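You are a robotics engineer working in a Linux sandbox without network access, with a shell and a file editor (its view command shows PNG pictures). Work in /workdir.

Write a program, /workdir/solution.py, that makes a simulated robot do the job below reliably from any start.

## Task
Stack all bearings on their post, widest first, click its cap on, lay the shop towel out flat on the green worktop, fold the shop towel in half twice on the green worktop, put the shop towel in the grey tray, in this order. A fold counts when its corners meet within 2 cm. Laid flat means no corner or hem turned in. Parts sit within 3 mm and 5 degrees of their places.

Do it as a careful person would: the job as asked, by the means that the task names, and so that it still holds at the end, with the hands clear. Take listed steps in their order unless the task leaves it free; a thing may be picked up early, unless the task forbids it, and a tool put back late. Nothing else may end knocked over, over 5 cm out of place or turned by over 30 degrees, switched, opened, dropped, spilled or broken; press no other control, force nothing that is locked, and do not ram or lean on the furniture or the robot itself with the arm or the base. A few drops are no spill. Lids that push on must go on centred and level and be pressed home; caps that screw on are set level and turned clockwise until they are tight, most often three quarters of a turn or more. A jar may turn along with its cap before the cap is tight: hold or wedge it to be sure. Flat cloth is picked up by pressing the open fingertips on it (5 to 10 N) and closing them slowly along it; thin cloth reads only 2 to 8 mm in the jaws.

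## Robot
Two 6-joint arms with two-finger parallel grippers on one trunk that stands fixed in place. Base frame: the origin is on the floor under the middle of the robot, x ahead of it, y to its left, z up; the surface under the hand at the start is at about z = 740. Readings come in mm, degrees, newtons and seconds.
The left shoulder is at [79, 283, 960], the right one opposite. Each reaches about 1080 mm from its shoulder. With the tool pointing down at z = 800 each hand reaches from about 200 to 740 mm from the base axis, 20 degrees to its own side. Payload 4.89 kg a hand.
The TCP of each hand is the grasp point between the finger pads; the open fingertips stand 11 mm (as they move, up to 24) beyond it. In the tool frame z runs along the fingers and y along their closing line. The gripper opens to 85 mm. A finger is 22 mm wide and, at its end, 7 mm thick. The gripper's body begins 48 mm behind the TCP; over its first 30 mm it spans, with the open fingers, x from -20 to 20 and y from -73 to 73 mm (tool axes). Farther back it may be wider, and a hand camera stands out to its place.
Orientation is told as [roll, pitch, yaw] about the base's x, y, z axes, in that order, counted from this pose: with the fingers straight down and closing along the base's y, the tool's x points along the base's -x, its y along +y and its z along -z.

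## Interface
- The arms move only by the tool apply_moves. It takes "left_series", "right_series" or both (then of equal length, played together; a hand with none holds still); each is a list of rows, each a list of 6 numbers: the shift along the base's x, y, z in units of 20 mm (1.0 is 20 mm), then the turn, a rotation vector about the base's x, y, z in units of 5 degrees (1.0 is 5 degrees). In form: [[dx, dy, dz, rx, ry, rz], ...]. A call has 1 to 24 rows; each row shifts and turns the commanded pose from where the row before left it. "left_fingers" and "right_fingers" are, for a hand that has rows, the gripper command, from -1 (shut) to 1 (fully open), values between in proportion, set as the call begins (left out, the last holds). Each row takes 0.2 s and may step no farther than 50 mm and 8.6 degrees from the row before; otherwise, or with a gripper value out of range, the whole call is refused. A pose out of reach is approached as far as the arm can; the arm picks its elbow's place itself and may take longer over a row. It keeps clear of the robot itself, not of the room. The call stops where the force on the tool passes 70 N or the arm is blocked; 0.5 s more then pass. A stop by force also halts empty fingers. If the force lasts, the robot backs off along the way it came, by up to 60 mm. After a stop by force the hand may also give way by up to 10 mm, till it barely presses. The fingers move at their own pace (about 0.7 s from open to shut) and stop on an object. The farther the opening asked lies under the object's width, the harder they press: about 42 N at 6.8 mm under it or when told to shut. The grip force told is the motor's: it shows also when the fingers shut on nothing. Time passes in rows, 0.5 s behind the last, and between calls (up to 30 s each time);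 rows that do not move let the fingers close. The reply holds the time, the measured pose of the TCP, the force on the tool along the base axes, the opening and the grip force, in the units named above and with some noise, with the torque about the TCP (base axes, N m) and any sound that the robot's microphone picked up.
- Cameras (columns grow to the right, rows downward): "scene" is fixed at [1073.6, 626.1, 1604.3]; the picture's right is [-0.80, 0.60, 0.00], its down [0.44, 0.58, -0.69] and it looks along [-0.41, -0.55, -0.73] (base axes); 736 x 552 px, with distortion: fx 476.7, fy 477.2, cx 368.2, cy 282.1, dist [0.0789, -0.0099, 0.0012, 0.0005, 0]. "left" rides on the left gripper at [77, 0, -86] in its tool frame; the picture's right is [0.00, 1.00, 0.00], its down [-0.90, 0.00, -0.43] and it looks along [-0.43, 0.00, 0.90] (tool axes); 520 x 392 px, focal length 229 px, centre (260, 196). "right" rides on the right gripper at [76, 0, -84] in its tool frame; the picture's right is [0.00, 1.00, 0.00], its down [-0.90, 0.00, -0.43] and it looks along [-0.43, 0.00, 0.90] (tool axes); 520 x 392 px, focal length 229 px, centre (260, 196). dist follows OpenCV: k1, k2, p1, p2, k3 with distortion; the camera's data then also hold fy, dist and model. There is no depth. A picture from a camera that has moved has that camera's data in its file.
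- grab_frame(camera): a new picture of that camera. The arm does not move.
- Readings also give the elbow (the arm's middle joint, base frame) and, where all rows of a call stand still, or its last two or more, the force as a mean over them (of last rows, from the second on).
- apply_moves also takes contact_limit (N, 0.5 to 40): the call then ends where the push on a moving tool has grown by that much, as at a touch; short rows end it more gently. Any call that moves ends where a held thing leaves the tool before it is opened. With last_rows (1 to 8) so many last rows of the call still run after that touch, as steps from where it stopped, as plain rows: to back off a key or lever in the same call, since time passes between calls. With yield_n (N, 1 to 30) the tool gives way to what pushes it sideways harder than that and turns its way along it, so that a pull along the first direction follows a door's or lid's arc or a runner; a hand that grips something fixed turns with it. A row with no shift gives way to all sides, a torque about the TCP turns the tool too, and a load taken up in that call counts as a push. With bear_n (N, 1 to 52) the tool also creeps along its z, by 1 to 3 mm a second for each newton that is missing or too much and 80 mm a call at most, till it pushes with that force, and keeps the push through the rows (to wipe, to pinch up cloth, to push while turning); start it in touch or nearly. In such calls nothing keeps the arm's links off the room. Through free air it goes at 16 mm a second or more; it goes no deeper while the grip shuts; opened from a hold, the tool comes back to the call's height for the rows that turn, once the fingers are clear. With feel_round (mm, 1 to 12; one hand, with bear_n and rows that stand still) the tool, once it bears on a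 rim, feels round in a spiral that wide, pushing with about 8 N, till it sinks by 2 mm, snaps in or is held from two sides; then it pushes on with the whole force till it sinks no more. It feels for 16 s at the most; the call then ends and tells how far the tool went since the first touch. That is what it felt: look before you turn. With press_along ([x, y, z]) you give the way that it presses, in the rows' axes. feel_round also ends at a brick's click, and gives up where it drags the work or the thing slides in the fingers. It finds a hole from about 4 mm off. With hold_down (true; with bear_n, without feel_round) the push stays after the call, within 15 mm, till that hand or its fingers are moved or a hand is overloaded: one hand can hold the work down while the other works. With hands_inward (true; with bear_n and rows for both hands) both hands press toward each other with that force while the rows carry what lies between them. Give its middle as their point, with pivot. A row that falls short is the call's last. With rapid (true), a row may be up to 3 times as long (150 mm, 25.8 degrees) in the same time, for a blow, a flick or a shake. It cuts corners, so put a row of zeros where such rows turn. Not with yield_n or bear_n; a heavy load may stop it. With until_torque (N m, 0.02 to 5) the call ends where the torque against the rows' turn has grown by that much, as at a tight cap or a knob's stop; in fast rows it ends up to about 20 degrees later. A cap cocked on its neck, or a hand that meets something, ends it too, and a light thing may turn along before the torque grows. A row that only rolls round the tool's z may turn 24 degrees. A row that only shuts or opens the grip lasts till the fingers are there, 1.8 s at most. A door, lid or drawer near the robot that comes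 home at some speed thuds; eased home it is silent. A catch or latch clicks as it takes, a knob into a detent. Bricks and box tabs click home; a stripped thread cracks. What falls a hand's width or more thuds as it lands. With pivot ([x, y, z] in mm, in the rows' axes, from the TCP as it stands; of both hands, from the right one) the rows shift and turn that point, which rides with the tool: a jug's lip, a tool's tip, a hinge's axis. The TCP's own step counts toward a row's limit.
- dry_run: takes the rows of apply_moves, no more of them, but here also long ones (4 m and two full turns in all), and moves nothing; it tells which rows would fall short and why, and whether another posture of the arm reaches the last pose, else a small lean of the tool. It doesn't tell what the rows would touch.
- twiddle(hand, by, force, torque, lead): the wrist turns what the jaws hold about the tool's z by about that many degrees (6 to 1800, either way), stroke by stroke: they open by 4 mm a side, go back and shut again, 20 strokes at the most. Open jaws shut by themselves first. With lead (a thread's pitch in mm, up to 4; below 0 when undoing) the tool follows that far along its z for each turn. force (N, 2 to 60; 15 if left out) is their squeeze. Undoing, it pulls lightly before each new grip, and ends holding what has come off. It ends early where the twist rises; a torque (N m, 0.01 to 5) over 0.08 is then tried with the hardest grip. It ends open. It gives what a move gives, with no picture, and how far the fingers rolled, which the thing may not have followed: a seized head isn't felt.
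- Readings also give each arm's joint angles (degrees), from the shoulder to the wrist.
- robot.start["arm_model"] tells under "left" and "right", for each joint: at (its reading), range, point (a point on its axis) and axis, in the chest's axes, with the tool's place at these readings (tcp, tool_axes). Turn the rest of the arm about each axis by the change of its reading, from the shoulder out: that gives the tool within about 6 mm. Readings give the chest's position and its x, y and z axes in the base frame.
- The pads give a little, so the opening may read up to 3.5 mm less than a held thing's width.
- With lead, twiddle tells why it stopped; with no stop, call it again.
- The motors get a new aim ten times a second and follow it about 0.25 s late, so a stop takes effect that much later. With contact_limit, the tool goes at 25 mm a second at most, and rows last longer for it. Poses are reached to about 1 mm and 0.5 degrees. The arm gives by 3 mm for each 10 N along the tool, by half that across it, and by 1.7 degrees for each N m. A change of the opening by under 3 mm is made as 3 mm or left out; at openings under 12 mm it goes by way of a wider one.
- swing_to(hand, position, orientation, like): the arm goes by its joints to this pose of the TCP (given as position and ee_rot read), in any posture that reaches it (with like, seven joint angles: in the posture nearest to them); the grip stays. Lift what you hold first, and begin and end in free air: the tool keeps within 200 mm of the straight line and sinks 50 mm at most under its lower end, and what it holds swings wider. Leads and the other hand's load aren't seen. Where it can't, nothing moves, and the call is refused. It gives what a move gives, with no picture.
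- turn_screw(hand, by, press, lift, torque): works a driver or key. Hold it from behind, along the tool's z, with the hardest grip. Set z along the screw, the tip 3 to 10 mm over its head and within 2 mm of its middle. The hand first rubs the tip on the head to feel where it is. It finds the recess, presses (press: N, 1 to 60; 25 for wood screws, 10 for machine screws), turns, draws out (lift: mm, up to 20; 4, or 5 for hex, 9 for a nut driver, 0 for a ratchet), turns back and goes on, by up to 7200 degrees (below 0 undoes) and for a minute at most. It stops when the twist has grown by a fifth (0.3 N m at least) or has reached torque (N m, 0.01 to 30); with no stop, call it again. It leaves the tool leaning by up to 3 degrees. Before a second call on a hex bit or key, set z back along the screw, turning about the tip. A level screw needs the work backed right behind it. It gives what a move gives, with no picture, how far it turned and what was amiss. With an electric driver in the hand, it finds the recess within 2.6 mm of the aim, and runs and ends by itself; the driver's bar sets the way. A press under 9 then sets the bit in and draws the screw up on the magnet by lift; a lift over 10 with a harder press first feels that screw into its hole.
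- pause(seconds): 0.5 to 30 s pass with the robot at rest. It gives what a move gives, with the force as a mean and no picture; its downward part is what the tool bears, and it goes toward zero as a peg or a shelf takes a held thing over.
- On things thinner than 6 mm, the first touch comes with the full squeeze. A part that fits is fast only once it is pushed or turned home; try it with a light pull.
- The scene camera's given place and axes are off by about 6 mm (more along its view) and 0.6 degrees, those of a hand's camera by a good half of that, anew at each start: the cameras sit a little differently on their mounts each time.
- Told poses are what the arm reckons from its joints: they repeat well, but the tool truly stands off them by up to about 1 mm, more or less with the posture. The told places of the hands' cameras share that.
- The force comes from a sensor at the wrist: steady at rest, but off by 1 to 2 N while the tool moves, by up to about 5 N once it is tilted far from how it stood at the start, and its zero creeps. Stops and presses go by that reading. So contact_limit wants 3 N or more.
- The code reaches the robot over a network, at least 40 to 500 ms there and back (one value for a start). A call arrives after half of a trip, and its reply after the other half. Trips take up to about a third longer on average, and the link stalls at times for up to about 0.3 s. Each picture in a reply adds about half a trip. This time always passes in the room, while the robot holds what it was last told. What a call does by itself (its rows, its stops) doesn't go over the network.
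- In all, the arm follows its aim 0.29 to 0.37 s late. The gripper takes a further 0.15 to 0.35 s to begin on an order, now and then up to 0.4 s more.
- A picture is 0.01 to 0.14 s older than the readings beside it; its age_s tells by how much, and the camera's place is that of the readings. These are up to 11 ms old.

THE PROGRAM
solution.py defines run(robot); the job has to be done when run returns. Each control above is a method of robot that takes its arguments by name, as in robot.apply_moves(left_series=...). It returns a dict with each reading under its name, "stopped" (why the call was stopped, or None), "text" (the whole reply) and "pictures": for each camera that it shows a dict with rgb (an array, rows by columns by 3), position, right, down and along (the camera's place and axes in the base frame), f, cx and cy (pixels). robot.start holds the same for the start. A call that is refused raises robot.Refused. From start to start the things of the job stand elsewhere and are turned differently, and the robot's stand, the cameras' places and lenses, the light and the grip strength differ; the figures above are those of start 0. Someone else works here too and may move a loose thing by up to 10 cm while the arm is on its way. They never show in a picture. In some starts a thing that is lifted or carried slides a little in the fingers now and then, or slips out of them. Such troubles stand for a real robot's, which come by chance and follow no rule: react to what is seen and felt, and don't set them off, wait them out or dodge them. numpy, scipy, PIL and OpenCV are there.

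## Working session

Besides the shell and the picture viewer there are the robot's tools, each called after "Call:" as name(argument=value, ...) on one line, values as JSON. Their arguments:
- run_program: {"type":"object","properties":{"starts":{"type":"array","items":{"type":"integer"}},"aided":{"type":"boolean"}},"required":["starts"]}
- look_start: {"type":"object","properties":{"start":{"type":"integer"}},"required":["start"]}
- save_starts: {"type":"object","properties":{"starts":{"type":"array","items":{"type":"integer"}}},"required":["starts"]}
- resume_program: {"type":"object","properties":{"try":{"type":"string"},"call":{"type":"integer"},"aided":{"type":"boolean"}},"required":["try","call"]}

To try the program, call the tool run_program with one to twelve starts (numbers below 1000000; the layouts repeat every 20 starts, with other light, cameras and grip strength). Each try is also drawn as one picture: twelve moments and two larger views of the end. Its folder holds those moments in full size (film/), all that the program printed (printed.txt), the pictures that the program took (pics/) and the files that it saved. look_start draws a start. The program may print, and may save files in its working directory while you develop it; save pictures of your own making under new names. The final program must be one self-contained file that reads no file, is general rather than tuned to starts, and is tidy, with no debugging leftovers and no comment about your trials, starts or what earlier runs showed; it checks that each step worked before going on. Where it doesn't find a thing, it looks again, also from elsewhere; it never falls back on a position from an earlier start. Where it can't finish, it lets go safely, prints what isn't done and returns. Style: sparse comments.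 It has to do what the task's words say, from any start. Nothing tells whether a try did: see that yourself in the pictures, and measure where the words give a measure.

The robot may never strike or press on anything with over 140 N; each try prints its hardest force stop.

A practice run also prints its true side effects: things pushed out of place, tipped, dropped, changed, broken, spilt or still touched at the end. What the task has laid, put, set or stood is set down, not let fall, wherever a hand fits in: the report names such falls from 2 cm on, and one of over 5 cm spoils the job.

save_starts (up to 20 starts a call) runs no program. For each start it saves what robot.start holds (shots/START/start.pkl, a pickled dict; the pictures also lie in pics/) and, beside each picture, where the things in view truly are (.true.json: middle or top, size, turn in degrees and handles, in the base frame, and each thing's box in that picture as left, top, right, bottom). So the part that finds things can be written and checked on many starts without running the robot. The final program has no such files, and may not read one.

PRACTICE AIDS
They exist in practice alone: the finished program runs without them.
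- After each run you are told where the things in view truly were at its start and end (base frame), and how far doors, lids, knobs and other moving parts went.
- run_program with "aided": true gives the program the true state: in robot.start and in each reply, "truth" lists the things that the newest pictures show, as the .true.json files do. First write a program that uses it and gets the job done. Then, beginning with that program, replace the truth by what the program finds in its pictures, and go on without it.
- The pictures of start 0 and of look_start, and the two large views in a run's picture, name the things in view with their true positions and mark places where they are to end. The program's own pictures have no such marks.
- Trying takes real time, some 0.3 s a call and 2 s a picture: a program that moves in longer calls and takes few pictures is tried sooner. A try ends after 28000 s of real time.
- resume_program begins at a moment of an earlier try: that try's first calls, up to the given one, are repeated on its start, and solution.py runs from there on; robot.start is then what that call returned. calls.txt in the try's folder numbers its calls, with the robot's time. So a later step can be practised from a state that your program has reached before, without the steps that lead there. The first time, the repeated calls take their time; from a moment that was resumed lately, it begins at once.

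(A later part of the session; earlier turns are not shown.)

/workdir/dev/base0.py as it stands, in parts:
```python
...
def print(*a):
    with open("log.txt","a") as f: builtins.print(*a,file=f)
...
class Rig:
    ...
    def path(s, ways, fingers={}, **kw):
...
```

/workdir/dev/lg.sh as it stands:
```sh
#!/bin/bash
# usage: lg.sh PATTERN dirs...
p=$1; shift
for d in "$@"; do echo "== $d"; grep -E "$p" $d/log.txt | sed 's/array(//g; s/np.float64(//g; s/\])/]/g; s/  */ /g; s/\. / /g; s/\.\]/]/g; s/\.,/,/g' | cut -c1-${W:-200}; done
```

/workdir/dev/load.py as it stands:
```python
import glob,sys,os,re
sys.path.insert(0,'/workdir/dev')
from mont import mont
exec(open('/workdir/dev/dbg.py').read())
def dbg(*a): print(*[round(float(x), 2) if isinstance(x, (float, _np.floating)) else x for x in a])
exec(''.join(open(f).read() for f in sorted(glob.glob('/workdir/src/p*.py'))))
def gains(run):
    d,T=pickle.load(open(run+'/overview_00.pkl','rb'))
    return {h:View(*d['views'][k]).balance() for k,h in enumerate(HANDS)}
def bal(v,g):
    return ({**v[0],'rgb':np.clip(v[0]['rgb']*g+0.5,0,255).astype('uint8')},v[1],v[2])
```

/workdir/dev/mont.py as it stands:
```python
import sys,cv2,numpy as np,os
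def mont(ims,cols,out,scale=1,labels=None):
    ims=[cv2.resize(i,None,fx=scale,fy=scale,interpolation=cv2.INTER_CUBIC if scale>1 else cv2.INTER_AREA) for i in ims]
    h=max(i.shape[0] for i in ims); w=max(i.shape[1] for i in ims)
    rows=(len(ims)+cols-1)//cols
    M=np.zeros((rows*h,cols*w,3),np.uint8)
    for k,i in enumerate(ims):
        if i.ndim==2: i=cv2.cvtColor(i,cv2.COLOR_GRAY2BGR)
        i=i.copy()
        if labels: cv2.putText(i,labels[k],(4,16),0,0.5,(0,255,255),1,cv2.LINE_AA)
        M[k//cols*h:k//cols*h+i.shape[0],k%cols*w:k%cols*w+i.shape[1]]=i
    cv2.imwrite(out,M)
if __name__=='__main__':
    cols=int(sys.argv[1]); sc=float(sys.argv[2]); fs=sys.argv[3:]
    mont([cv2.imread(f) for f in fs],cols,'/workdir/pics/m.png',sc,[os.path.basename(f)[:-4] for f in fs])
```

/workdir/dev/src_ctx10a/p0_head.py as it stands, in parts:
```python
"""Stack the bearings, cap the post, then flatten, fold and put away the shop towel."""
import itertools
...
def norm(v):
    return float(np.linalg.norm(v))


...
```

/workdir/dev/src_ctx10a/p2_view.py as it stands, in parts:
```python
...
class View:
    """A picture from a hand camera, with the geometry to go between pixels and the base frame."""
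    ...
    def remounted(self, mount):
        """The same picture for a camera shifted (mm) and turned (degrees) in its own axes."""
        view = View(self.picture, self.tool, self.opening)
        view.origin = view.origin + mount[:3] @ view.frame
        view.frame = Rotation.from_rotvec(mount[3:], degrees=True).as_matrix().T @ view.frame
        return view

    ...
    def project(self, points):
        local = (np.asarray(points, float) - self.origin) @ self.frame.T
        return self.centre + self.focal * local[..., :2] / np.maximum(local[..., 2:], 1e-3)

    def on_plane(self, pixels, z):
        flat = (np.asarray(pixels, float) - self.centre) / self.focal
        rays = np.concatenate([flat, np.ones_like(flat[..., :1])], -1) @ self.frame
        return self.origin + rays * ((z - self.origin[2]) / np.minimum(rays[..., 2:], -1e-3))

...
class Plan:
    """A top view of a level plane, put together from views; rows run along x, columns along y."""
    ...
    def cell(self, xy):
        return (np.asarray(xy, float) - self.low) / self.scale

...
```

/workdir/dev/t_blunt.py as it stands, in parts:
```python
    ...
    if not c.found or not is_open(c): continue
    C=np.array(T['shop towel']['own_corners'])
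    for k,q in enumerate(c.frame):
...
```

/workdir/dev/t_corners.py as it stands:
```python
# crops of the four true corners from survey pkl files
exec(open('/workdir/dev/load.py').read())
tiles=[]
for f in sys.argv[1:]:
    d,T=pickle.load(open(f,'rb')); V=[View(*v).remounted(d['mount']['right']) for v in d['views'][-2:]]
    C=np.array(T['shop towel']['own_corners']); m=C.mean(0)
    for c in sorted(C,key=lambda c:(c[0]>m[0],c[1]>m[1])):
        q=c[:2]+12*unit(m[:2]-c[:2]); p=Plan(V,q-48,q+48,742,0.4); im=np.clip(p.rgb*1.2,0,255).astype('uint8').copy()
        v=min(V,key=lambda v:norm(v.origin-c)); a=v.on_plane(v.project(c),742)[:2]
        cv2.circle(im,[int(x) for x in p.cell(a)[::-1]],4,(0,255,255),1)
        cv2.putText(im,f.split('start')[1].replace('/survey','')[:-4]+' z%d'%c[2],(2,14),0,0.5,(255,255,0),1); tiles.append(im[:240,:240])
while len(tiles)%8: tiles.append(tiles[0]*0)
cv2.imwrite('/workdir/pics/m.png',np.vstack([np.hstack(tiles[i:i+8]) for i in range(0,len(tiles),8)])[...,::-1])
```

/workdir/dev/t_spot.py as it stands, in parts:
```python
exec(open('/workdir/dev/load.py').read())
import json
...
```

```bash
cd /workdir && awk '/^fold 2 far/{on=1} on' runs/030_start17/log.txt | grep -v "TRUE\|tray" | sed 's/array(//g; s/  */ /g' | cut -c1-165 | sed -n '14,48p'
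```

```text
 mv 384.9 1 {'l': 14, 'r': 14} |l [ 468.7 -33.2 785.9 20. 0.3 -134. ] F[-0.3 -0.3 0.2] o14.4/0 |r [ 467.5 -201.6 785.5 -19.9 0. 135.8] F[-0. 0.4 -0.5] o14.4/0 
 mv 386.3 3 |l [ 461.1 -22.7 818.3 19.7 0.3 -134. ] F[-0.1 -0.7 -0.8] o14.4/0 |r [ 459.2 -211.9 818.3 -19.9 0.4 135.7] F[-0.2 0.1 -0.9] o14.4/0 
 mv 388.3 3 {'l': 85, 'r': 85} |l [ 459.5 -25.1 913.5 -0.1 0.1 -134.1] F[-0.2 0. -0.2] o85.2/0 |r [ 459.4 -210.7 914.3 0.3 -0.1 135.7] F[ 0. 0.1 -0.1] o84.8/0 
 mv 391.9 9 {'l': 85, 'r': 85} |l [ 429.6 469.6 1050.8 0. 0. 0.2] F[0.2 0. 0. ] o85.2/0 |r [ 460.5 -115.4 1089.5 -0.1 8. 0.1] F[ 0. 0.1 -0.4] o84.8/0 
 mv 394.0 4 {'l': 85, 'r': 85} |l [ 430. 470.4 1050.2 0.2 -0.1 -0.4] F[-0.3 1. 0.5] o85.2/0 |r [ 719.5 -115.8 1070.7 0.1 5.3 0.2] F[-0.3 0.5 0.6] o85.2/0 
survey 10 394.0 0.26 0.97 [205. 208. 207. 195.] [0. 5.1 3.2 5.3] [ 541. -117.4] 1.15 37.36
GAPS fold2 [ 5. 7. 7. 20. 26. 26.] 0.26
 ends ([446.9, -19. ]), [433.5, -17. ]), [456.4, -16.4]), 5) ([ 446.7, -216.6]), [ 445.7, -221.7]), [ 426.1, -214.1]), 0)
 mv 398.2 8 |l [ 430.7 470. 1049.9 0. 0. 0.1] F[ 0.3 0.7 -0.3] o85.2/0 |r [ 430.8 -519.8 1048.9 0.1 -0.2 -0.2] F[-0.3 0. -0.1] o84.8/0 
smooth [ 445.7 -221.7] 0.0 right 0 60
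 mv 400.4 6 {'r': 60} |r [ 502.6 -154.3 923.8 9.2 -0.1 -39.9] F[ 0. -0.4 0.4] o60.0/0 
 mv 402.3 5 |r [ 502.9 -153.5 773.4 9.6 0. -40.3] F[-0.1 0.3 0.4] o60.0/0 
 mv 405.0 5 |r [ 475.7 -185.7 773.5 9.6 -0.1 -40.3] F[0. 0.3 0. ] o60.0/0 
 mv 406.4 3 {'bear_n': 3, 'press_along': [0.0, 0.0, -1.0]} |r [ 475.9 -185.8 770.2 9.6 -0.1 -40.3] F[0.1 0.2 0.1] o60.0/0 
 mv 407.7 2 |r [ 475.1 -186.4 803.2 9.1 0. -39.8] F[ 0.1 0.2 -0.6] o60.0/0 
 mv 409.2 3 |r [ 474.9 -186.6 914.6 9.2 -0.1 -39.8] F[ 0.1 0. -1. ] o60.0/0 
 mv 411.3 6 |r [ 429.8 -519.8 1049.9 0.1 0.1 -0.1] F[-0.4 0.2 0.1] o60.0/0 
 mv 414.0 5 |r [ 506.3 -223.1 914.2 -0.2 10.2 45. ] F[-0.3 0.2 0.3] o60.0/0 
 mv 416.3 1 {'l': 85, 'r': 85} |l [ 430.5 469.7 1050.1 0. 0. 0.1] F[ 0.1 0.3 -0. ] o85.2/0 |r [ 505.7 -222.5 914.1 -0.3 10.2 45. ] F[-0.2 0.2 0.2] o84.8/0 
 mv 418.3 4 {'l': 85, 'r': 85} |l [ 430.2 470.4 1050. 0. 0. 0.1] F[ 0.3 0.2 -0.2] o85.2/0 |r [ 460.1 -115.1 1089.5 0.1 7.6 -0.2] F[-0.1 0.3 0. ] o84.8/0 
 mv 421.2 4 {'l': 85, 'r': 85} |l [ 430. 469.5 1050. 0. 0. 0.1] F[ 0. 0.7 -0.2] o85.2/0 |r [ 718.9 -115.1 1071. 0. 5.3 -0.1] F[-0.1 0.2 0.2] o85.2/0 
survey 11 421.2 0.25 0.95 [205. 202. 196. 198.] [4.1 5.7 1.2 1.4] [ 538.2 -118.6] 2.97 33.52
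GAPS smoothed2 [ 8. 8. 9. 25. 28. 32.] 0.26
 ends ([446.9, -19. ]), [431.8, -25. ]), [435.3, -43.7]), 6) ([ 446.7, -216.6]), [ 444.7, -229.5]), [ 452.1, -200.6]), 4)
QUARTER True
 mv 424.2 7 {'r': 85} |r [ 495.3 -546. 1060. 0.3 14.6 0.2] F[0.2 0.8 0.1] o85.2/0 
draw [ 444.7 -229.5] [-0.7 -0.8] [ 459.9 -212.1 764. 4.8 0. -41.3] [ 396.7 -643.2 788. 0. 0. 10.1]
 mv 428.0 7 {'r': 50} |l [ 454.4 13.9 1119.7 -0.2 -25.1 -90. ] F[-0.4 -0.2 -0.5] o85.2/0 |r [ 460.6 -212.6 913.1 4.6 0.5 -41.3] F[-0.1 0.1 0.3] o50.0/0 
 mv 429.7 4 {'r': 50} |r [ 459.6 -212.8 792.3 4.5 0. -41.2] F[-0.5 0.1 0.3] o50.0/0 
 mv 431.4 3 {'contact_limit': 14} |r [ 460.1 -211.4 770.4 5. 0. -41.3] F[-0.4 0.3 -0.1] o50.0/0 
 mv 433.4 6 {'bear_n': 8} |r [ 460.9 -210.9 763.2 4.7 -0.1 -41.3] F[-1.1 0. 5. ] o50.8/1 
 mv 436.4 3 {'r': 0} {'bear_n': 8} |r [ 461.8 -210.5 767.1 5.5 -0.1 -41.3] F[0.5 1.7 8.4] o4.0/17 
 mv 438.3 2 {'r': 0} |r [ 458.3 -212.5 774.3 4.2 0.1 -41.3] F[ 0.4 0.3 -0.3] o3.6/28 
GAPS pinched [ 8. 9. 9. 29. 34. 37.] 0.25
 mv 442.8 16 |r [ 533.2 -278.5 819.2 0.1 0.1 -7.7] F[-0.5 0.8 -0.2] o3.6/28 
```

```bash
cd /workdir && cat > dev/t_after.py <<'E'
# near views of the corner stack after fold 2
exec(open('/workdir/dev/load.py').read())
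tiles=[]
for R in sys.argv[1:]:
    log=open(R+'/log.txt').read()
    ns=[int(n) for n in re.findall(r'^survey (\d+) .*\nGAPS (?:fold2|smoothed2)',log,re.M)]
    row=[]
    for tag in ('pinched_01','landed_01'):
        fs=sorted(glob.glob(R+'/'+tag[:-3]+'_*.pkl'))[-1]
        d,T=pickle.load(open(fs,'rb')); C=np.array(T['shop towel']['own_corners'])
        V=[View(*v) for v in d['views']]; v=min(V,key=lambda v:np.linalg.norm(C-v.tool[:3],axis=1).min())
        row.append(cv2.resize(v.rgb[170:290,200:320],(300,300),interpolation=cv2.INTER_CUBIC))
    for n in ns:
        d,T=pickle.load(open(R+'/survey_%02d.pkl'%n,'rb')); C=np.array(T['shop towel']['own_corners']); c=C.mean(0)
        V=[View(*v) for v in d['views']]; V=[v.remounted(d['mount']['left' if len(V)==4 and k==0 else 'right']) for k,v in enumerate(V)]
        v=min(V,key=lambda v:norm(v.origin-c)); p=Plan([v],c[:2]-60,c[:2]+60,746,0.4); im=np.clip(p.rgb*1.2,0,255).astype('uint8').copy()
        for i,q in enumerate(C):
            a=v.on_plane(v.project(q),746)[:2]; cv2.circle(im,[int(x) for x in p.cell(a)[::-1]],4,(0,255,255) if i%2 else (255,255,0),1)
        cv2.putText(im,R.split('start')[1],(2,14),0,0.5,(255,255,0),1); row.append(im[:300,:300])
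    tiles.append(np.hstack(row))
cv2.imwrite('/workdir/pics/m.png',np.vstack(tiles)[...,::-1])
E
python3 dev/t_after.py runs/030_start{16,17,2,9}
```

```text
(no output)
```

View /workdir/pics/m.png

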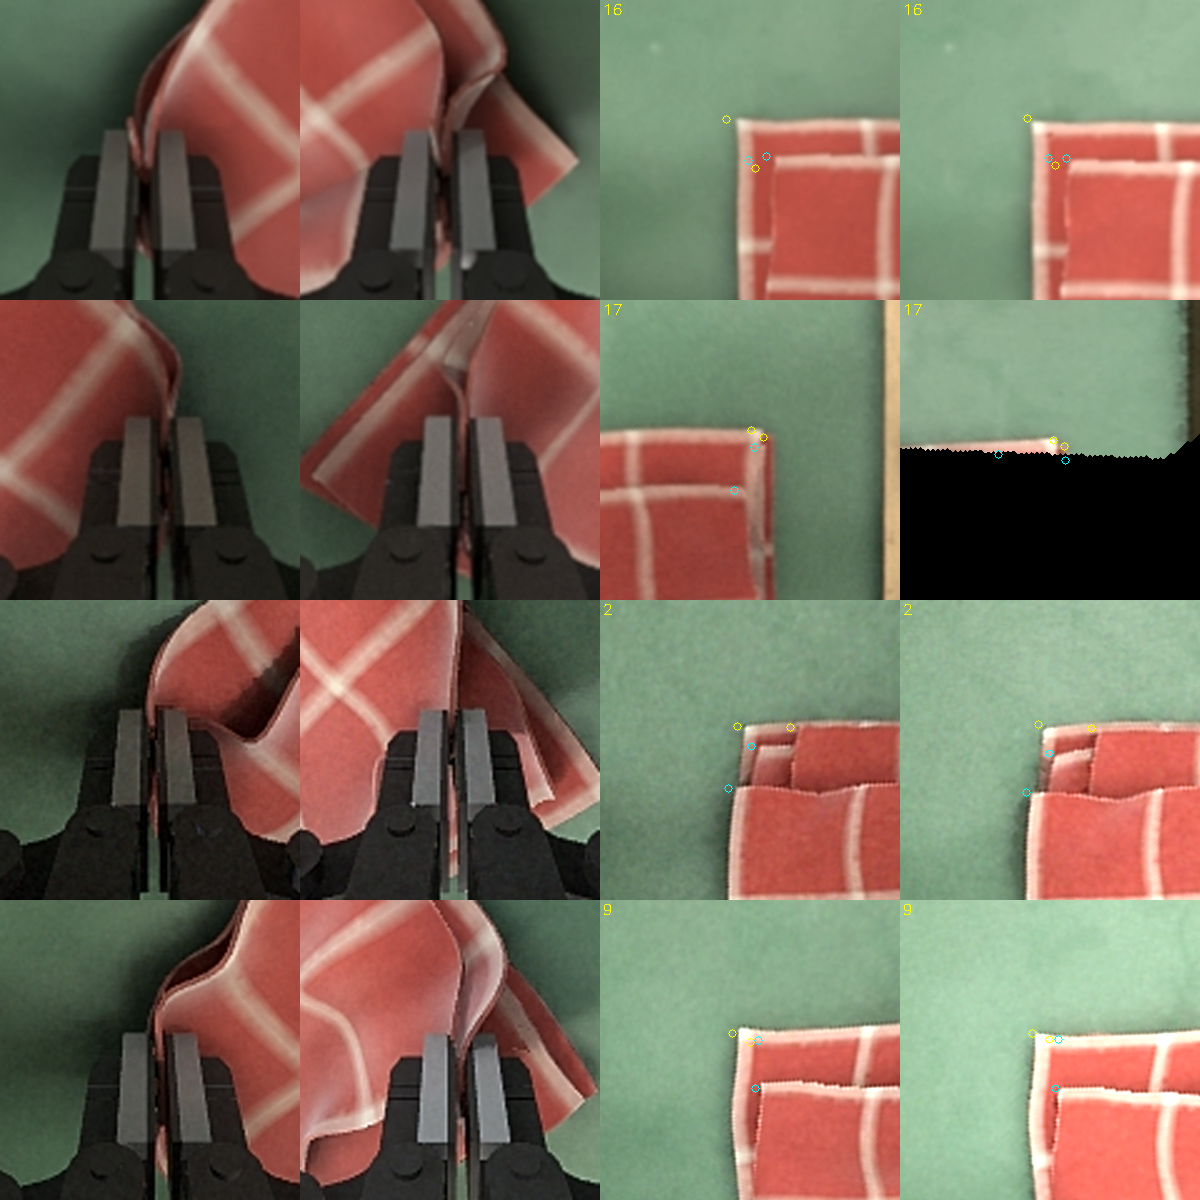

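```bash
cd /workdir && cat > dev/t_fold3.py <<'E'
import re,sys,ast,numpy as np
np.set_printoptions(precision=0,suppress=True,linewidth=200)
def section(R,n):
    on=False; T=[]
    for l in open(R+'/log.txt'):
        if re.match(r'fold %d (near|far)'%n,l): on=True; T=[]
        elif on and l.startswith(('HALF','QUARTER')): break
        elif on:
            m=re.match(r'\s*TRUE (\w+) (\[\[.*\]\]) [\d.]+ ([\d.]+)',l)
            if m: T.append((m[1],np.array(ast.literal_eval(m[2]),float)-(0,0,741),float(m[3])-740))
    return T
if __name__=='__main__':
  for R in sys.argv[1:]:
    A,B=section(R,1),section(R,2)
    if len(A)<5: continue
    top=np.argsort(-np.linalg.norm(A[2][1]-A[0][1],axis=1))[:2]; bot=[i for i in range(4) if i not in top]
    s=''
    for T in A[4:6]:
        C=T[1]
        for i in sorted(top,key=lambda i:-C[i,1]):
            j=min(bot,key=lambda j:np.linalg.norm(C[j]-C[i])); s+=' %s%s'%('E' if i%2 else 's',C[i]-C[j]*(1,1,0))
        s+=' top%d |'%T[2]
    print(R[-8:],'F1 top-bottom L,R',s)
    if len(B)<5: continue
    mov=np.argsort(-np.linalg.norm(B[2][1]-B[0][1],axis=1))[:2]
    g=lambda m,t:[i for i in range(4) if (i in mov)==m and (i in top)==t][0]
    Am,Bm,At,Bt=g(1,0),g(1,1),g(0,0),g(0,1); C=B[0][1]
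    print('      F2 A-B before: mover',C[Am]-C[Bm],'target',C[At]-C[Bt],' after rel At: Bt,Bm,Am',*[' '.join(str(T[1][i]-T[1][At]*(1,1,0)) for i in (Bt,Bm,Am))+' top%d |'%T[2] for T in B[4:6]],'Am=','E' if Am%2 else 's')
E
python3 dev/t_fold3.py runs/030_start* | sed 's/\. / /g; s/\.\]/]/g; s/  */ /g; s/\[ /[/g'
```

```text
0_start0 F1 top-bottom L,R E[-2 -6 4] s[17 -4 7] top30 | E[3 9 0] s[24 11 9] top17 |
_start12 F1 top-bottom L,R E[20 -11 16] s[-7 0 18] top19 | E[13 -4 16] s[-6 3 9] top17 |
 F2 A-B before: mover [3 15 -14] target [-2 -3 1] after rel At: Bt,Bm,Am [8 6 6] [2 -12 9] [22 -11 7] top27 | [8 5 2] [-4 -14 1] [-2 -9 8] top33 | Am= s
_start16 F1 top-bottom L,R s[4 -2 11] E[-2 3 2] top14 | s[5 -2 8] E[2 -2 1] top16 |
 F2 A-B before: mover [2 6 -1] target [1 2 -1] after rel At: Bt,Bm,Am [-3 -3 1] [-19 -12 3] [-3 3 7] top24 | [-3 -3 2] [-19 -12 4] [-3 3 7] top24 | Am= E
_start17 F1 top-bottom L,R s[-4 2 7] E[3 6 3] top10 | s[-4 2 6] E[3 6 3] top9 |
 F2 A-B before: mover [-2 -4 -3] target [-6 3 -3] after rel At: Bt,Bm,Am [5 -3 3] [-2 -4 3] [23 -10 7] top27 | [6 -3 4] [-2 -7 3] [4 -31 5] top23 | Am= E
0_start2 F1 top-bottom L,R s[-10 11 2] E[-21 23 19] top20 | s[-12 10 2] E[-5 11 18] top19 |
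 F2 A-B before: mover [-10 -13 10] target [-10 -5 -16] after rel At: Bt,Bm,Am [12 3 16] [2 20 8] [27 -5 11] top32 | [12 2 15] [2 20 8] [27 -6 9] top32 | Am= E
0_start4 F1 top-bottom L,R s[1 8 7] E[-14 10 23] top24 | s[1 8 5] E[-4 2 19] top20 |
 F2 A-B before: mover [-7 1 -3] target [-1 -6 -19] after rel At: Bt,Bm,Am [-3 -2 4] [-19 0 6] [48 15 32] top33 | [-3 -2 4] [-19 0 6] [48 15 32] top33 | Am= E
0_start5 F1 top-bottom L,R s[-8 11 17] E[4 13 8] top18 | s[-5 14 12] E[7 9 5] top13 |
 F2 A-B before: mover [-9 -5 -15] target [-1 -11 -1] after rel At: Bt,Bm,Am [-4 8 2] [-4 4 3] [28 35 18] top35 | [-5 8 2] [-5 4 3] [16 27 15] top34 | Am= E
0_start8 F1 top-bottom L,R s[4 7 17] E[-12 11 18] top19 | s[0 5 6] E[-5 6 17] top18 |
 F2 A-B before: mover [-4 1 -3] target [-6 -6 -9] after rel At: Bt,Bm,Am [4 1 11] [-7 -2 14] [10 5 12] top23 | [3 -2 2] [-11 -7 0] [-6 -15 6] top22 | Am= E
0_start9 F1 top-bottom L,R s[1 7 9] E[-4 -2 7] top12 | s[1 6 8] E[-4 -2 6] top11 |
 F2 A-B before: mover [-5 1 -3] target [1 -5 -1] after rel At: Bt,Bm,Am [0 3 2] [-2 -8 5] [20 1 6] top24 | [0 3 2] [-2 -8 5] [20 1 6] top24 | Am= E
```

```bash
cd /workdir && cat > dev/t_ends.py <<'E'
import sys; sys.path.insert(0,'/workdir/dev')
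from t_fold3 import *
num=lambda s:[float(x) for x in re.findall(r'-?\d+\.?\d*',s)]
for R in sys.argv[1:]:
    E=[np.array(num(l)).reshape(2,7) for l in open(R+'/log.txt') if l.startswith('   ends')]
    A=section(R,1)
    if len(A)<5: continue
    top=np.argsort(-np.linalg.norm(A[2][1]-A[0][1],axis=1))[:2]; bot=[i for i in range(4) if i not in top]
    s=''
    for e in E[0]:
        C=A[4][1]; i=min(top,key=lambda i:np.linalg.norm(C[i,:2]-e[:2])); j=min(bot,key=lambda i:np.linalg.norm(C[i,:2]-e[:2]))
        s+=' || tgt err%s z%d; top-tgt est%s true%s z%d outl%s'%(e[:2]-C[j,:2],C[j,2],e[4:6]-e[:2],C[i,:2]-C[j,:2],C[i,2],e[2:4]-e[:2])
    print(R[-7:],s)
E
python3 dev/t_ends.py runs/030_start* | sed 's/\. / /g; s/\.\]/]/g; s/  */ /g; s/\[ /[/g'; W=150 dev/lg.sh "^(survey|spread|smooth|   taut|slide|   TRUE survey)" runs/030_start{1,3,15} | grep -v "TRUE" | cut -c1-125
```

```text
_start0 || tgt err[3 0] z4; top-tgt est[7 -4] true[-2 -6] z4 outl[1 6] || tgt err[1 -6] z6; top-tgt est[25 -13] true[17 -4] z7 outl[13 -8]
start12 || tgt err[3 10] z0; top-tgt est[-1 -6] true[20 -11] z16 outl[1 -14] || tgt err[-10 -6] z16; top-tgt est[-12 -3] true[-7 0] z18 outl[-8 2]
start16 || tgt err[7 12] z10; top-tgt est[1 -9] true[4 -2] z11 outl[0 -8] || tgt err[-1 -1] z0; top-tgt est[10 -11] true[-2 3] z2 outl[9 -6]
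start17 || tgt err[-0 -1] z4; top-tgt est[-4 11] true[-4 2] z7 outl[-4 9] || tgt err[6 -5] z0; top-tgt est[-3 -2] true[3 6] z3 outl[-6 2]
_start2 || tgt err[-7 11] z11; top-tgt est[4 12] true[-10 11] z2 outl[11 8] || tgt err[-5 4] z2; top-tgt est[11 4] true[-21 23] z19 outl[7 -4]
_start4 || tgt err[-2 5] z5; top-tgt est[11 12] true[1 8] z7 outl[4 6] || tgt err[-1 -6] z0; top-tgt est[10 3] true[-14 10] z23 outl[4 1]
_start5 || tgt err[1 11] z2; top-tgt est[4 15] true[-8 11] z17 outl[3 9] || tgt err[6 0] z6; top-tgt est[6 7] true[4 13] z8 outl[3 -4]
_start8 || tgt err[6 12] z11; top-tgt est[10 4] true[4 7] z17 outl[5 -3] || tgt err[4 0] z9; top-tgt est[6 -2] true[-12 11] z18 outl[1 -2]
_start9 || tgt err[3 6] z6; top-tgt est[1 7] true[1 7] z9 outl[-1 5] || tgt err[3 -4] z6; top-tgt est[-3 -2] true[-4 -2] z7 outl[-1 2]
== runs/030_start1
survey 0 15.2 0.28 0.72 [ 70 231 183 258] [20.7 10.3 11 3.8] [ 591.7 -237.4] 6.87 94.95
spread [([ 687, -124], 1, 1.0), ([ 494, -193], None, 0.11)] [167 -42] True
 taut 319.8 ['left', 'right']
survey 1 66.2 0.48 0.64 [277 343 361 318] [ 8.6 2.4 13.9 inf] [ 770.8 -274.6] 36.17 27.72
spread [([ 563, -255], 0, 1.0), ([ 699, -434], 1, 0.78)] [ 49 -39] True
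 taut 355.1 ['left', 'right']
survey 2 112.0 0.97 0.93 [394 391 392 391] [ 2.3 16.4 4 6.1] [ 630.7 -192.7] 0.16 8.97
smooth [437.9 -4.1] 16.36 left 0 60
smooth [828.7 -4.5] 4.04 left 0 60
smooth [ 827.1 -396.6] 6.09 right 0 60
survey 3 163.1 0.97 0.95 [398 397 390 388] [ 2 21.1 3.2 0 ] [ 624.5 -187.7] -0.31 6.99
spread [([452, -23], 1, 0.1), ([ 446, -376], 0, 0.94)] [ 92 -93] True
 taut 340.0 ['left', 'right']
survey 4 208.5 0.97 0.97 [402 391 394 393] [ 3.9 7.2 22.4 2.3] [ 643.2 -185.4] -0.92 5.99
smooth [843.1 8.1] 22.4 left 0 60
smooth [ 838.4 -385.7] 2.32 right 0 60
survey 5 244.5 0.98 0.97 [412 393 397 392] [ 2 10.9 16.1 0 ] [ 659.9 -171.2] -0.53 -8.28
spread [([837, 1], 0, 0.24), ([ 843, -356], 1, 1.0)] [-1 -1] False
 taut 343.7 ['left', 'right']
survey 6 285.4 0.98 0.95 [397 391 396 393] [ 2.4 2.7 14 1.4] [ 634.6 -188.7] -0.4 5.99
smooth [828.9 -0.9] 14.03 left 0 60
smooth [ 831 -397.1] 1.41 right 0 60
survey 7 320.1 0.99 0.95 [396 395 401 395] [ 3.4 1.7 20.1 1.8] [ 639.9 -186.6] -0.52 4.01
spread [([457, -8], 1, 0.95), ([ 456, -374], 0, 0.9)] [ 91 -91] True
 taut 351.6 ['left', 'right']
survey 8 360.1 0.98 0.98 [401 397 397 398] [ 4.9 28.7 3.6 9.9] [ 630 -210.2] 0.0 28.18
smooth [431 -9.5] 28.71 left 0 60
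smooth [828 -10.2] 3.61 left 0 60
smooth [ 828 -406.7] 9.91 right 0 60
survey 9 410.4 0.99 0.95 [403 400 398 398] [ 4.8 25.9 2.2 4 ] [ 623 -192.5] -0.17 7.96
spread [([455, -30], 1, 0.0), ([ 439, -385], 0, 0.86)] [ 90 -93] True
 taut 341.4 ['left', 'right']
survey 10 453.9 0.97 0.95 [408 374 380 394] [ 5.2 12.6 16.4 1.1] [ 643.2 -184.2] -2.51 -3.2
smooth [824.6 -15.1] 16.42 left 0 60
smooth [ 832.8 -395 ] 1.06 right 0 60
survey 11 488.4 0.98 0.97 [407 396 399 393] [ 5.7 11.6 15.9 0 ] [ 642.6 -185.4] -2.29 0.71
spread [([823, -21], 0, 0.25), ([ 819, -381], 1, 1.0)] [1 1] False
 taut 340.9 ['left', 'right']
== runs/030_start3
survey 0 14.9 0.27 0.77 [132 231 217 218] [ 0 5.6 16.8 15.2] [ 653.6 -341.9] 1.91 52.27
spread alone right [ 758 -240] False
 taut 0.0 ['right']
survey 1 52.2 0.31 0.62 [189 343 182 525] [46.5 0 inf 50.6] [ 593 -225.4] 15.62 42.33
spread [([ 595, -158], None, 0.13), ([ 805, -244], 1, 0.6)] [-68 -68] False
 taut 295.6 ['left', 'right']
survey 2 96.4 0.75 0.89 [283 396 322 372] [ 0 4.2 17.6 0 ] [ 637.5 -239.2] 0.76 43.4
spread [([453, -97], 1, 1.0), ([ 468, -347], None, 0.2)] [ 88 -83] True
 taut 246.5 ['left', 'right']
survey 3 139.0 0.77 0.94 [333 372 298 391] [ 2.9 0 16 4.2] [ 635.8 -251.6] 2.54 20.52
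spread [([ 466, -325], None, -0.01), ([ 823, -370], 0, 0.88)] [ -83 -209] True
 taut 336.73 ['left', 'right']
survey 4 188.6 0.59 0.73 [450 280 452 309] [10.9 41.5 inf 38.7] [ 736.2 -210.9] -12.95 -40.84
spread [([696, 6], None, 0.17), ([ 818, -415], 0, 0.6)] [-16 -16] False
 taut 0.0 ['right']
== runs/030_start15
survey 0 14.7 0.26 0.74 [127 212 240 198] [15.1 0 27.3 10.2] [ 630.4 -209.2] -32.24 37.18
spread [([ 712, -136], 1, 1.0), ([ 653, -338], None, 0.16)] [16 16] False
 taut 296.7 ['left', 'right']
survey 1 53.6 0.92 0.94 [393 395 347 365] [ 7.6 2.3 22.2 2.9] [ 648.3 -211.6] 4.7 8.08
spread [([451, -45], 0, 1.0), ([ 489, -404], 1, 0.89)] [ 89 -88] True
 taut 350.9 ['left', 'right']
survey 2 124.2 0.58 0.58 [289 385 394 409] [ 0 14.4 5 inf] [ 644 -193.4] 0.53 21.15
spread [([475, -23], None, 0.09), ([ 466, -380], 0, 0.99)] [ 86 -92] True
 taut 343.0 ['left', 'right']
survey 3 166.7 0.94 0.92 [419 380 388 381] [21.6 5.5 15.6 5.3] [ 654.3 -178 ] 1.55 2.22
smooth [ 465.5 -397.5] 21.63 right 0 60
smooth [835.4 10.7] 15.63 left 0 60
smooth [ 845.8 -376.9] 5.3 right 0 60
survey 4 215.5 0.94 0.92 [376 377 386 382] [ 4.5 4.4 13.3 8.1] [ 648.8 -228.8] 0.7 -14.31
spread [([461, -49], 1, 0.87), ([ 477, -394], 0, 0.87)] [ 90 -84] True
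 taut 338.1 ['left', 'right']
survey 5 257.4 0.94 0.94 [389 393 384 372] [ 5.6 17.7 3.4 17.7] [ 642 -213.6] 0.55 3.59
smooth [445 -13.2] 17.66 left 0 60
smooth [837.7 -14.8] 3.41 left 0 60
smooth [ 826.9 -398.7] 17.68 right 0 60
survey 6 307.8 0.93 0.93 [373 390 378 367] [ 1.8 7.7 1.4 22.2] [ 670.5 -239.4] 1.51 -28.72
spread [([485, -60], 1, 1.0), ([843, -55], 0, 1.0)] [-91 -91] False
 taut 340.17 ['left', 'right']
survey 7 347.3 0.94 0.94 [385 397 383 377] [ 8.2 6.2 16.5 7.6] [ 634.6 -190.1] 0.29 13.14
smooth [832.3 0.2] 16.53 left 0 60
smooth [ 822.8 -382.6] 7.56 right 0 60
survey 8 384.9 0.93 0.93 [372 390 384 379] [10 6.4 13.3 5.6] [ 659.4 -209.7] 0.7 5.5
spread [([476, -28], 1, 0.82), ([ 491, -365], 0, 0.41)] [ 92 -77] True
 taut 320.5 ['left', 'right']
survey 9 423.0 0.94 0.93 [387 392 382 370] [ 2.8 17.8 8.3 9.5] [ 641.5 -208.7] 0.0 9.88
smooth [446.3 -7.5] 17.76 left 0 60
smooth [837.6 -21.7] 8.28 left 0 60
smooth [ 817.1 -402.9] 9.48 right 0 60
survey 10 474.9 0.95 0.93 [379 396 383 378] [ 2 11.2 6.9 16.6] [ 657.1 -223.3] -0.35 -8.44
spread [([478, -41], 1, 0.68), ([ 479, -385], 0, 0.94)] [ 91 -80] True
 taut 347.5 ['left', 'right']
```

```bash
cd /workdir && awk '/^survey 1 /{on=1} /^survey 2 /{print; exit} on' runs/030_start15/log.txt | sed 's/array(//g; s/  */ /g' | cut -c1-210 | grep -v TRUE | sed 's/|l[^|]*|/|/' | head -24; grep "   tray" runs/030_start15/log.txt | head -4; python3 dev/mont.py 3 0.55 runs/030_start15/cloth_0{1,2,3}.jpg
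```

```text
survey 1 53.6 0.92 0.94 [393. 395. 347. 365.] [ 7.6 2.3 22.2 2.9] [ 648.3 -211.6] 4.7 8.08
spread [([451., -45.]), 0, 1.0), ([ 489., -404.]), 1, 0.89)] [ 89. -88.] True
 mv 58.2 9 {'l': 44, 'r': 44} |r [ 489.8 -403.8 913.6 0.6 -0.1 -42.8] F[-0.5 -0.1 -0.1] o44.4/0 
 mv 59.8 4 {'l': 44, 'r': 44} |r [ 488.5 -405. 795.4 -0.1 -0.3 -42.9] F[-3.7 -2.3 16.2] o46.7/5 
 mv 62.7 4 {'contact_limit': 14} |r [ 489.5 -403.5 764. 1.3 0.1 -42.7] F[ 0.9 -0.8 6.4] o51.6/1 
 mv 64.7 6 {'bear_n': 8} |r [ 489.3 -403.7 763.9 1.4 0.1 -42.8] F[0.8 0.2 7.7] o51.6/0 
 mv 70.9 3 {'l': 0, 'r': 0} {'bear_n': 8} |r [ 489.6 -403.3 764.5 1.5 0.2 -42.6] F[1.7 0.6 8.3] o45.5/5 
 mv 72.5 2 {'l': 0, 'r': 0} |r [ 489. -403.6 776.5 0.4 0. -43. ] F[-0.2 0.5 0.6] o31.6/10 stopped in row 2 (right hand): the held thing left the t
 mv 73.9 3 {'l': 0, 'r': 0} |r [ 489. -403.6 776.5 0.4 0. -43. ] F[-0.3 0.7 0.6] o31.6/10 
 mv 75.5 1 {'r': 52} |r [ 490.7 -401.7 788.1 0.3 0. -43. ] F[1.2 1. 1.9] o54.5/0 
 mv 77.2 3 {'contact_limit': 14} |r [ 491.2 -403. 767.2 0.8 -0.2 -42.9] F[-1. -1.9 4.8] o58.3/2 
 mv 79.9 6 {'bear_n': 8} |r [ 491.5 -402.1 763.4 0.7 -0.1 -42.9] F[-0.3 -1.1 4.3] o58.9/0 
 mv 86.1 3 {'r': 0} {'bear_n': 8} |r [ 491.4 -402.5 763.8 1.2 -0.1 -42.3] F[1.8 0.5 8.5] o54.8/8 
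 mv 88.0 2 {'r': 0} |r [ 490.5 -400.8 779. 0.5 0.2 -42.5] F[ 0.1 -1. 3.1] o40.3/7 stopped in row 2 (right hand): the held thing left the tool; the commanded pose is now the measured one
 mv 89.4 3 {'r': 0} |r [ 490.4 -400.8 779.4 0.5 0.4 -42.5] F[ 0.4 -0.6 3.6] o39.7/11 
 mv 91.0 1 {'r': 60} |r [ 493. -399.1 784.7 0.8 0. -43.1] F[-0.2 -0.7 -0.2] o60.3/0 
 mv 92.6 3 {'contact_limit': 14} |r [ 493.5 -400.3 764.6 0.7 0. -43. ] F[-0.1 0.2 0.2] o60.3/0 
 mv 94.6 6 {'bear_n': 8} |r [ 493.2 -401. 761.9 -0.1 -0.2 -43.1] F[-1.3 0.8 6.3] o61.5/2 
 mv 96.7 3 {'r': 0} {'bear_n': 8} |r [ 493.6 -400.7 768.2 0.5 -0.2 -42.6] F[-0.2 -0.1 9.4] o4.1/25 stopped in row 3 (right hand): the held thing left the tool; the commanded pose is now the measured one
 mv 97.9 2 {'r': 0} |r [ 492.7 -399.4 776.9 1. 0. -42.6] F[-0.4 0.1 -2.7] o4.1/26 
 mv 102.9 21 |r [ 474.9 -341.9 1184.1 0.2 0.1 -131. ] F[-0.3 -0.3 -2.2] o4.3/26 
 mv 105.3 22 {'contact_limit': 3.5} |r [ 475.6 -371.1 1184.5 0.3 0.6 -130.9] F[-1.2 1.8 -1.8] o4.3/26 stopped in row 7 (right hand): the force on
 taut 350.9 ['left', 'right']
 mv 107.5 7 |r [ 340.4 -368.3 1183.7 -0.2 -0.3 -131.3] F[ 0.6 0.8 -2. ] o4.3/26 
   tray [ 523.8 -552.5   13.4] [ 524.2 -554. ] 19.33 [ 524.2 -554. ] 19.33 False
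   tray [ 523.8 -552.5   13.4] [ 528.1 -570.7] 13.25 [ 516.2 -521.6] 13.97 True
   tray [ 528.1 -570.7   13.6] [ 758.1 -391.4] 3.64 [ 405.6 -489. ] 3.33 False
   tray [ 528.1 -570.7   13.6] [ 428.5 -645.5] 0.76 [ 604.4 -464.9] 5.82 False
```

View /workdir/pics/m.png

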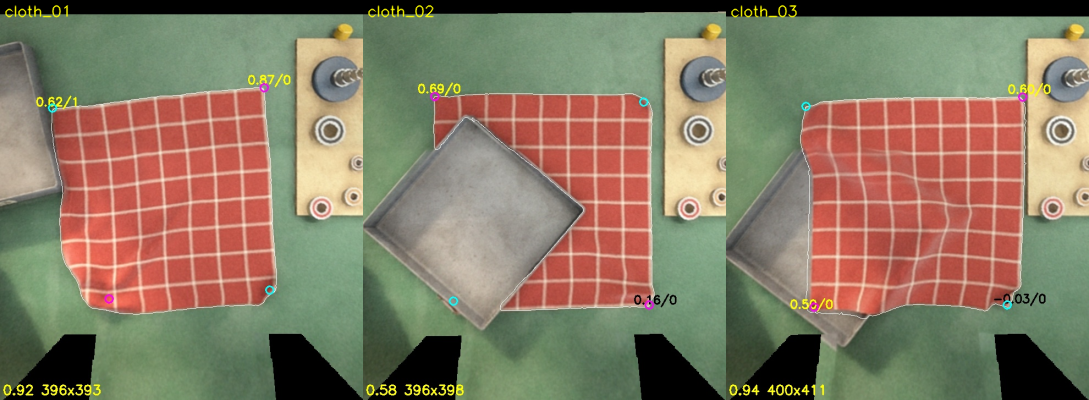

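```bash
cd /workdir && python3 dev/t_corners.py runs/030_start1/survey_{02,03,04,05,06,07,10,11}.pkl && sed -n '/^def fit_box/,/^def outside/p' src/p3_parts.py
```

```text
def fit_box(views, box, guesses):
    """The place of a box of known size that stands out best from the green, near one of the guesses [x, y, yaw]."""
    along = np.linspace(-0.45, 0.45, 20)[:, None]
    normals = np.repeat([(1, 0), (0, 1), (-1, 0), (0, -1)], 20, 0)
    outline = (normals / 2 + np.tile(along, (4, 1)) * normals[:, ::-1]) * box.sides

    def score(boxes, reach):
        turn = np.exp(1j * np.radians(boxes[:, 2:]))
        points, out = (boxes[:, :2] @ (1, 1j))[:, None] + turn * (outline @ (1, 1j)), turn * (normals @ (1, 1j))
        points = np.dstack([points.real, points.imag, np.full(points.shape, TOP)])
        out = np.dstack([out.real, out.imag, 0 * out.real])
        steps = []
        for view in views:
            edge = points + box.height * UP * (((view.origin - points) * out).sum(-1, keepdims=True) < 0)
            beyond, within = (view.sample(edge + way * reach * out, view.tones()) for way in (1, -1))
            steps.append(np.clip((beyond - within) @ (-1.0, 1.2, -0.2), -0.1, 0.24))
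        return support(steps)

    best = guesses[score(np.array(guesses), 16).argmax()]
    for reach in (12, 5, 2):
        best = climb(lambda boxes: score(boxes, reach), best, (reach, reach, reach / 3), 6)[0]
    first = direction(best[2])
    return Item(centre=best[:2], axes=np.array([first, perp(first)]), sides=box.sides, yaw=best[2],
                score=score(best[None], 6)[0])


def outside(box, xy):
```

View /workdir/pics/m.png

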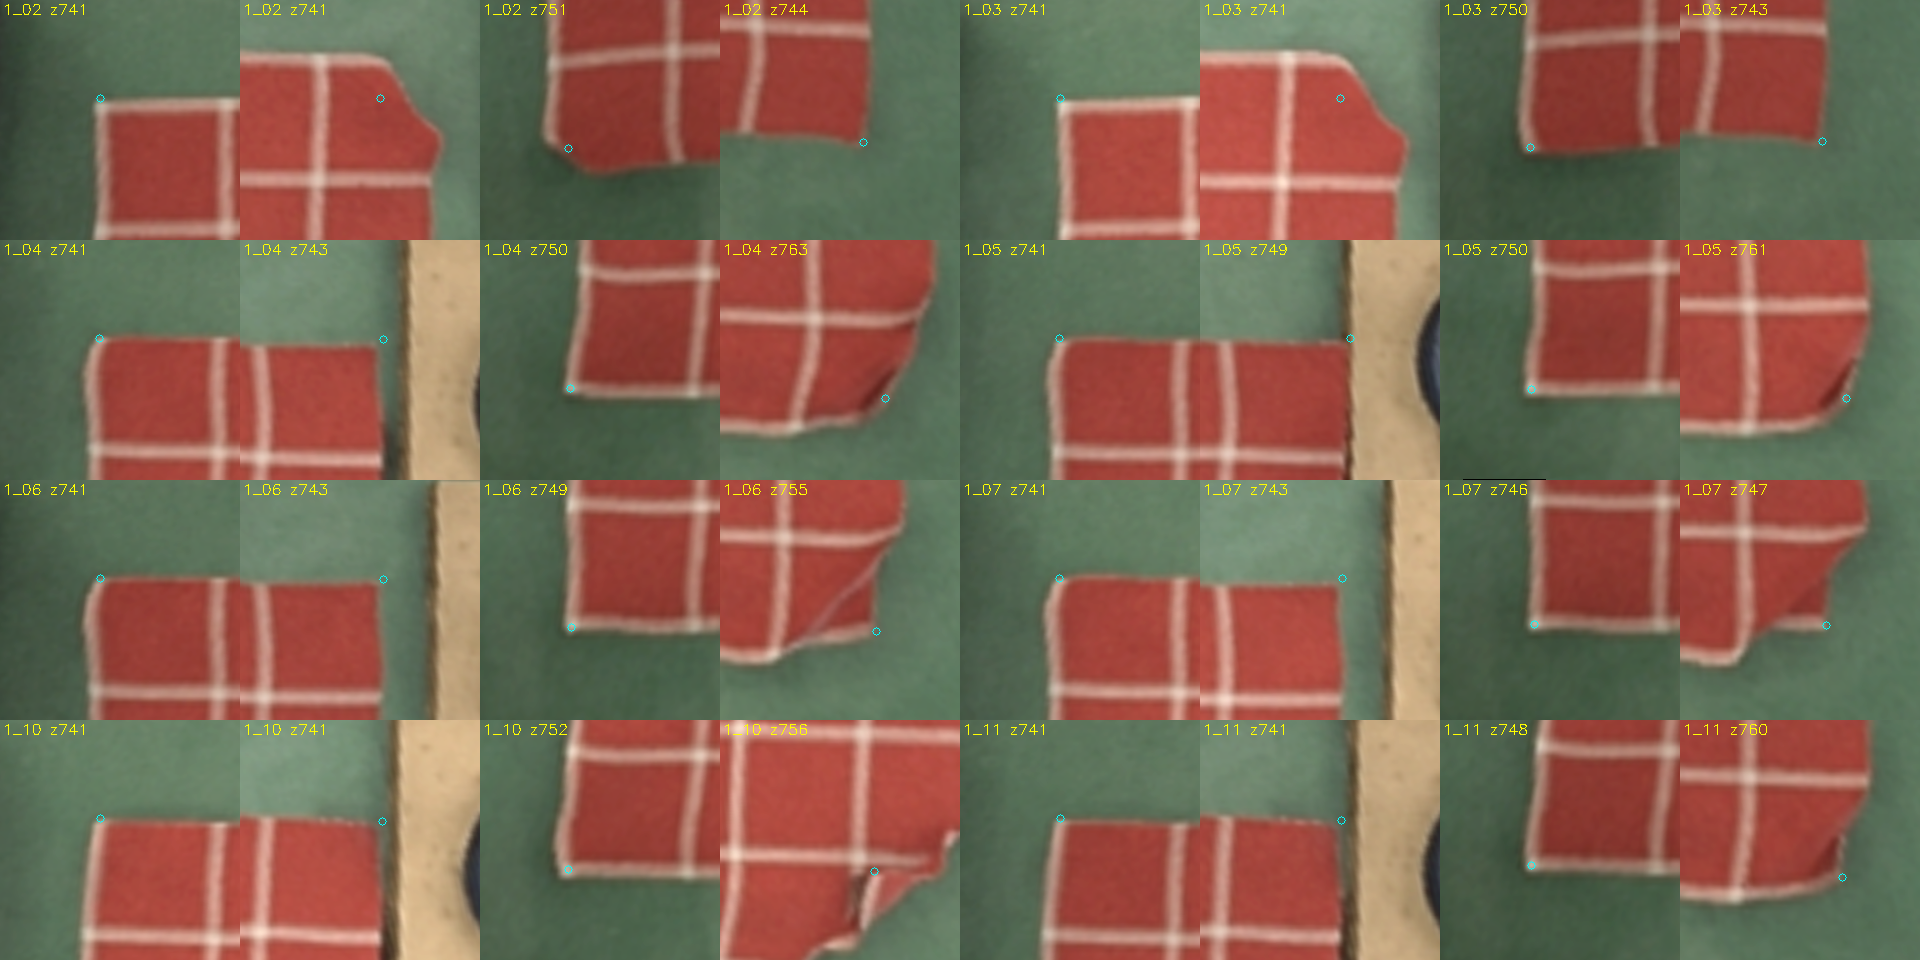

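```bash
cd /workdir && cat > dev/t_seq.py <<'E'
import re,sys,ast,numpy as np
num=lambda s:[float(x) for x in re.findall(r'-?\d+\.?\d*|inf',s)]
for R in sys.argv[1:]:
    out=[];C=None
    for l in open(R+'/log.txt'):
        m=re.match(r'\s*TRUE survey (\[\[.*\]\]) ([\d.]+)',l)
        if m: C=np.array(ast.literal_eval(m[1]),float); cov=float(m[2])
        elif l.startswith('survey'):
            b=num(l.split('[')[2])[:4]
            out.append('%d'%(100*cov)+('(b%d)'%min(99,max(b)) if cov>0.9 else ''))
        elif l.startswith('spread alone'): out.append('>1h>')
        elif l.startswith('spread'):
            P=[num(p) for p in re.findall(r'array\((\[.*?\])',l)]
            ids=[]
            for p in P:
                d=np.linalg.norm(C[:,:2]-p,axis=1); ids.append(str(d.argmin()) if d.min()<45 else '.')
            out.append('>'+''.join(ids)+('F' if 'True' in l else 'n')+'>')
        elif l.startswith('   taut') and 'left' not in l or l.startswith('   taut') and 'right' not in l: out.append('lost')
        elif l.startswith('slide'): out.append('sl')
        elif l.startswith('smooth') and out[-1]!='~': out.append('~')
        elif l.startswith('FLAT'): out.append('FLAT'); break
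    print(R[5:].replace('start',''),' '.join(out))
E
python3 dev/t_seq.py runs/029_start* runs/030_start*
```

```text
029_0 25 >32n> 78 >01F> 79 >03F> 99(b16) ~ 100(b12) ~ 99(b9) >12F> 98(b21) ~ 99(b12) ~ 95(b7) >12n> 97(b7) >32F>
029_1 28 >3.F> 46 >32F> 81 >.1F> 77 >21F> 98(b22) ~ 99(b14) ~ 99(b13) >23F> 100(b22) ~ 100(b8) FLAT
029_10 22 >31n> 56 >30F> 98(b13) ~ 98(b7) sl 97(b6) >21F> lost 34 >31F> 79 >32F> lost 42 >..F>
029_12 24 >31F> 44 >30F> 79 >10F> 98(b31) ~ 96(b28) ~ 97(b35) >12F> 96(b22) ~ 98(b99) >32F> 98(b10) ~ 99(b9) ~ 99(b9) FLAT
029_15 26 >32n> 92(b22) >03n> 98(b19) ~ 100(b25) ~ 98(b23) >12F> 38 >.1n> 71 >.2F> lost 33 >32n>
029_16 24 >31n> 49 >30F> 88 >10F> 100(b19) ~ 99(b17) ~ 100(b17) >12F> 98(b16) ~ 99(b10) ~ 99(b10) >03F> 98(b20) ~ 100(b13) ~ 100(b13) >12F>
029_19 28 >1h> lost 37 >13n> 45 >03F> 98(b25) ~ 99(b24) ~ 97(b22) >01F> 99(b23) ~ 97(b24) ~ 97(b34) >.1n> 38 >01n>
029_3 27 >1h> lost 42 >23n> 42 >13F> 48 >23F> 78 >12n> 98(b18) ~ 98(b6) sl 96(b6) FLAT
029_4 30 >32n> 96(b20) >01F> 96(b21) >01F> 96(b22) ~ 97(b18) ~ 96(b11) >30F> 98(b22) ~ 99(b5) FLAT
029_5 28 >3.F> 55 >32F> 97(b13) ~ 97(b6) >01F> 98(b15) ~ 99(b7) FLAT
029_8 27 >32n> 92(b12) >01F> 100(b18) ~ 100(b8) FLAT
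029_9 28 >32n> 92(b24) >30F> 99(b12) ~ 99(b5) sl 97(b6) FLAT
030_0 25 >32n> 93(b12) >01F> 98(b14) ~ 98(b7) FLAT
030_1 28 >3.F> 47 >21F> 99(b16) ~ 98(b21) >30F> 97(b22) ~ 98(b16) >30n> 97(b14) ~ 100(b20) >21F> 100(b28) ~ 100(b25) >30F> 98(b16) ~ 99(b15) >30n>
030_12 24 >31F> 43 >30F> 82 >10F> 98(b22) ~ 98(b21) >12F> 98(b21) ~ 100(b9) FLAT
030_15 26 >32n> 92(b22) >01F> 96(b99) >32F> 93(b21) ~ 93(b13) >01F> 93(b17) ~ 91(b22) >30n> 93(b16) ~ 92(b13) >21F> 93(b17) ~ 94(b16) >30F>
030_16 24 >31n> 54 >30F> 85 >10F> 99(b18) ~ 100(b23) >12F> 99(b22) ~ 99(b10) FLAT
030_17 28 >3.n> 73 >03n> 95(b10) ~ 96(b7) sl 95(b8) >01F> 98(b22) ~ 99(b4) FLAT
030_2 25 >32n> 72 >30F> 99(b11) ~ 100(b5) sl 98(b5) FLAT
030_3 27 >1h> lost 31 >23n> 75 >1.F> 79 >3.F> 57 >2.n> lost
030_4 30 >32n> 96(b16) >30F> 99(b16) ~ 99(b6) FLAT
030_5 28 >3.n> 53 >0.F> 39 >02F> 39 >32F> 81 >30F> 99(b16) ~ 99(b3) FLAT
030_8 27 >32n> 92(b12) >30F> 97(b8) ~ 97(b4) FLAT
030_9 28 >32n> 93(b17) ~ 97(b12) >30F> 98(b24) ~ 99(b99) >21F> 99(b20) ~ 98(b16) >01F> 99(b20) ~ 99(b21) >03F> 100(b19) ~ 100(b16) >12F> 100(b17) ~ 100(b8) FLAT
```

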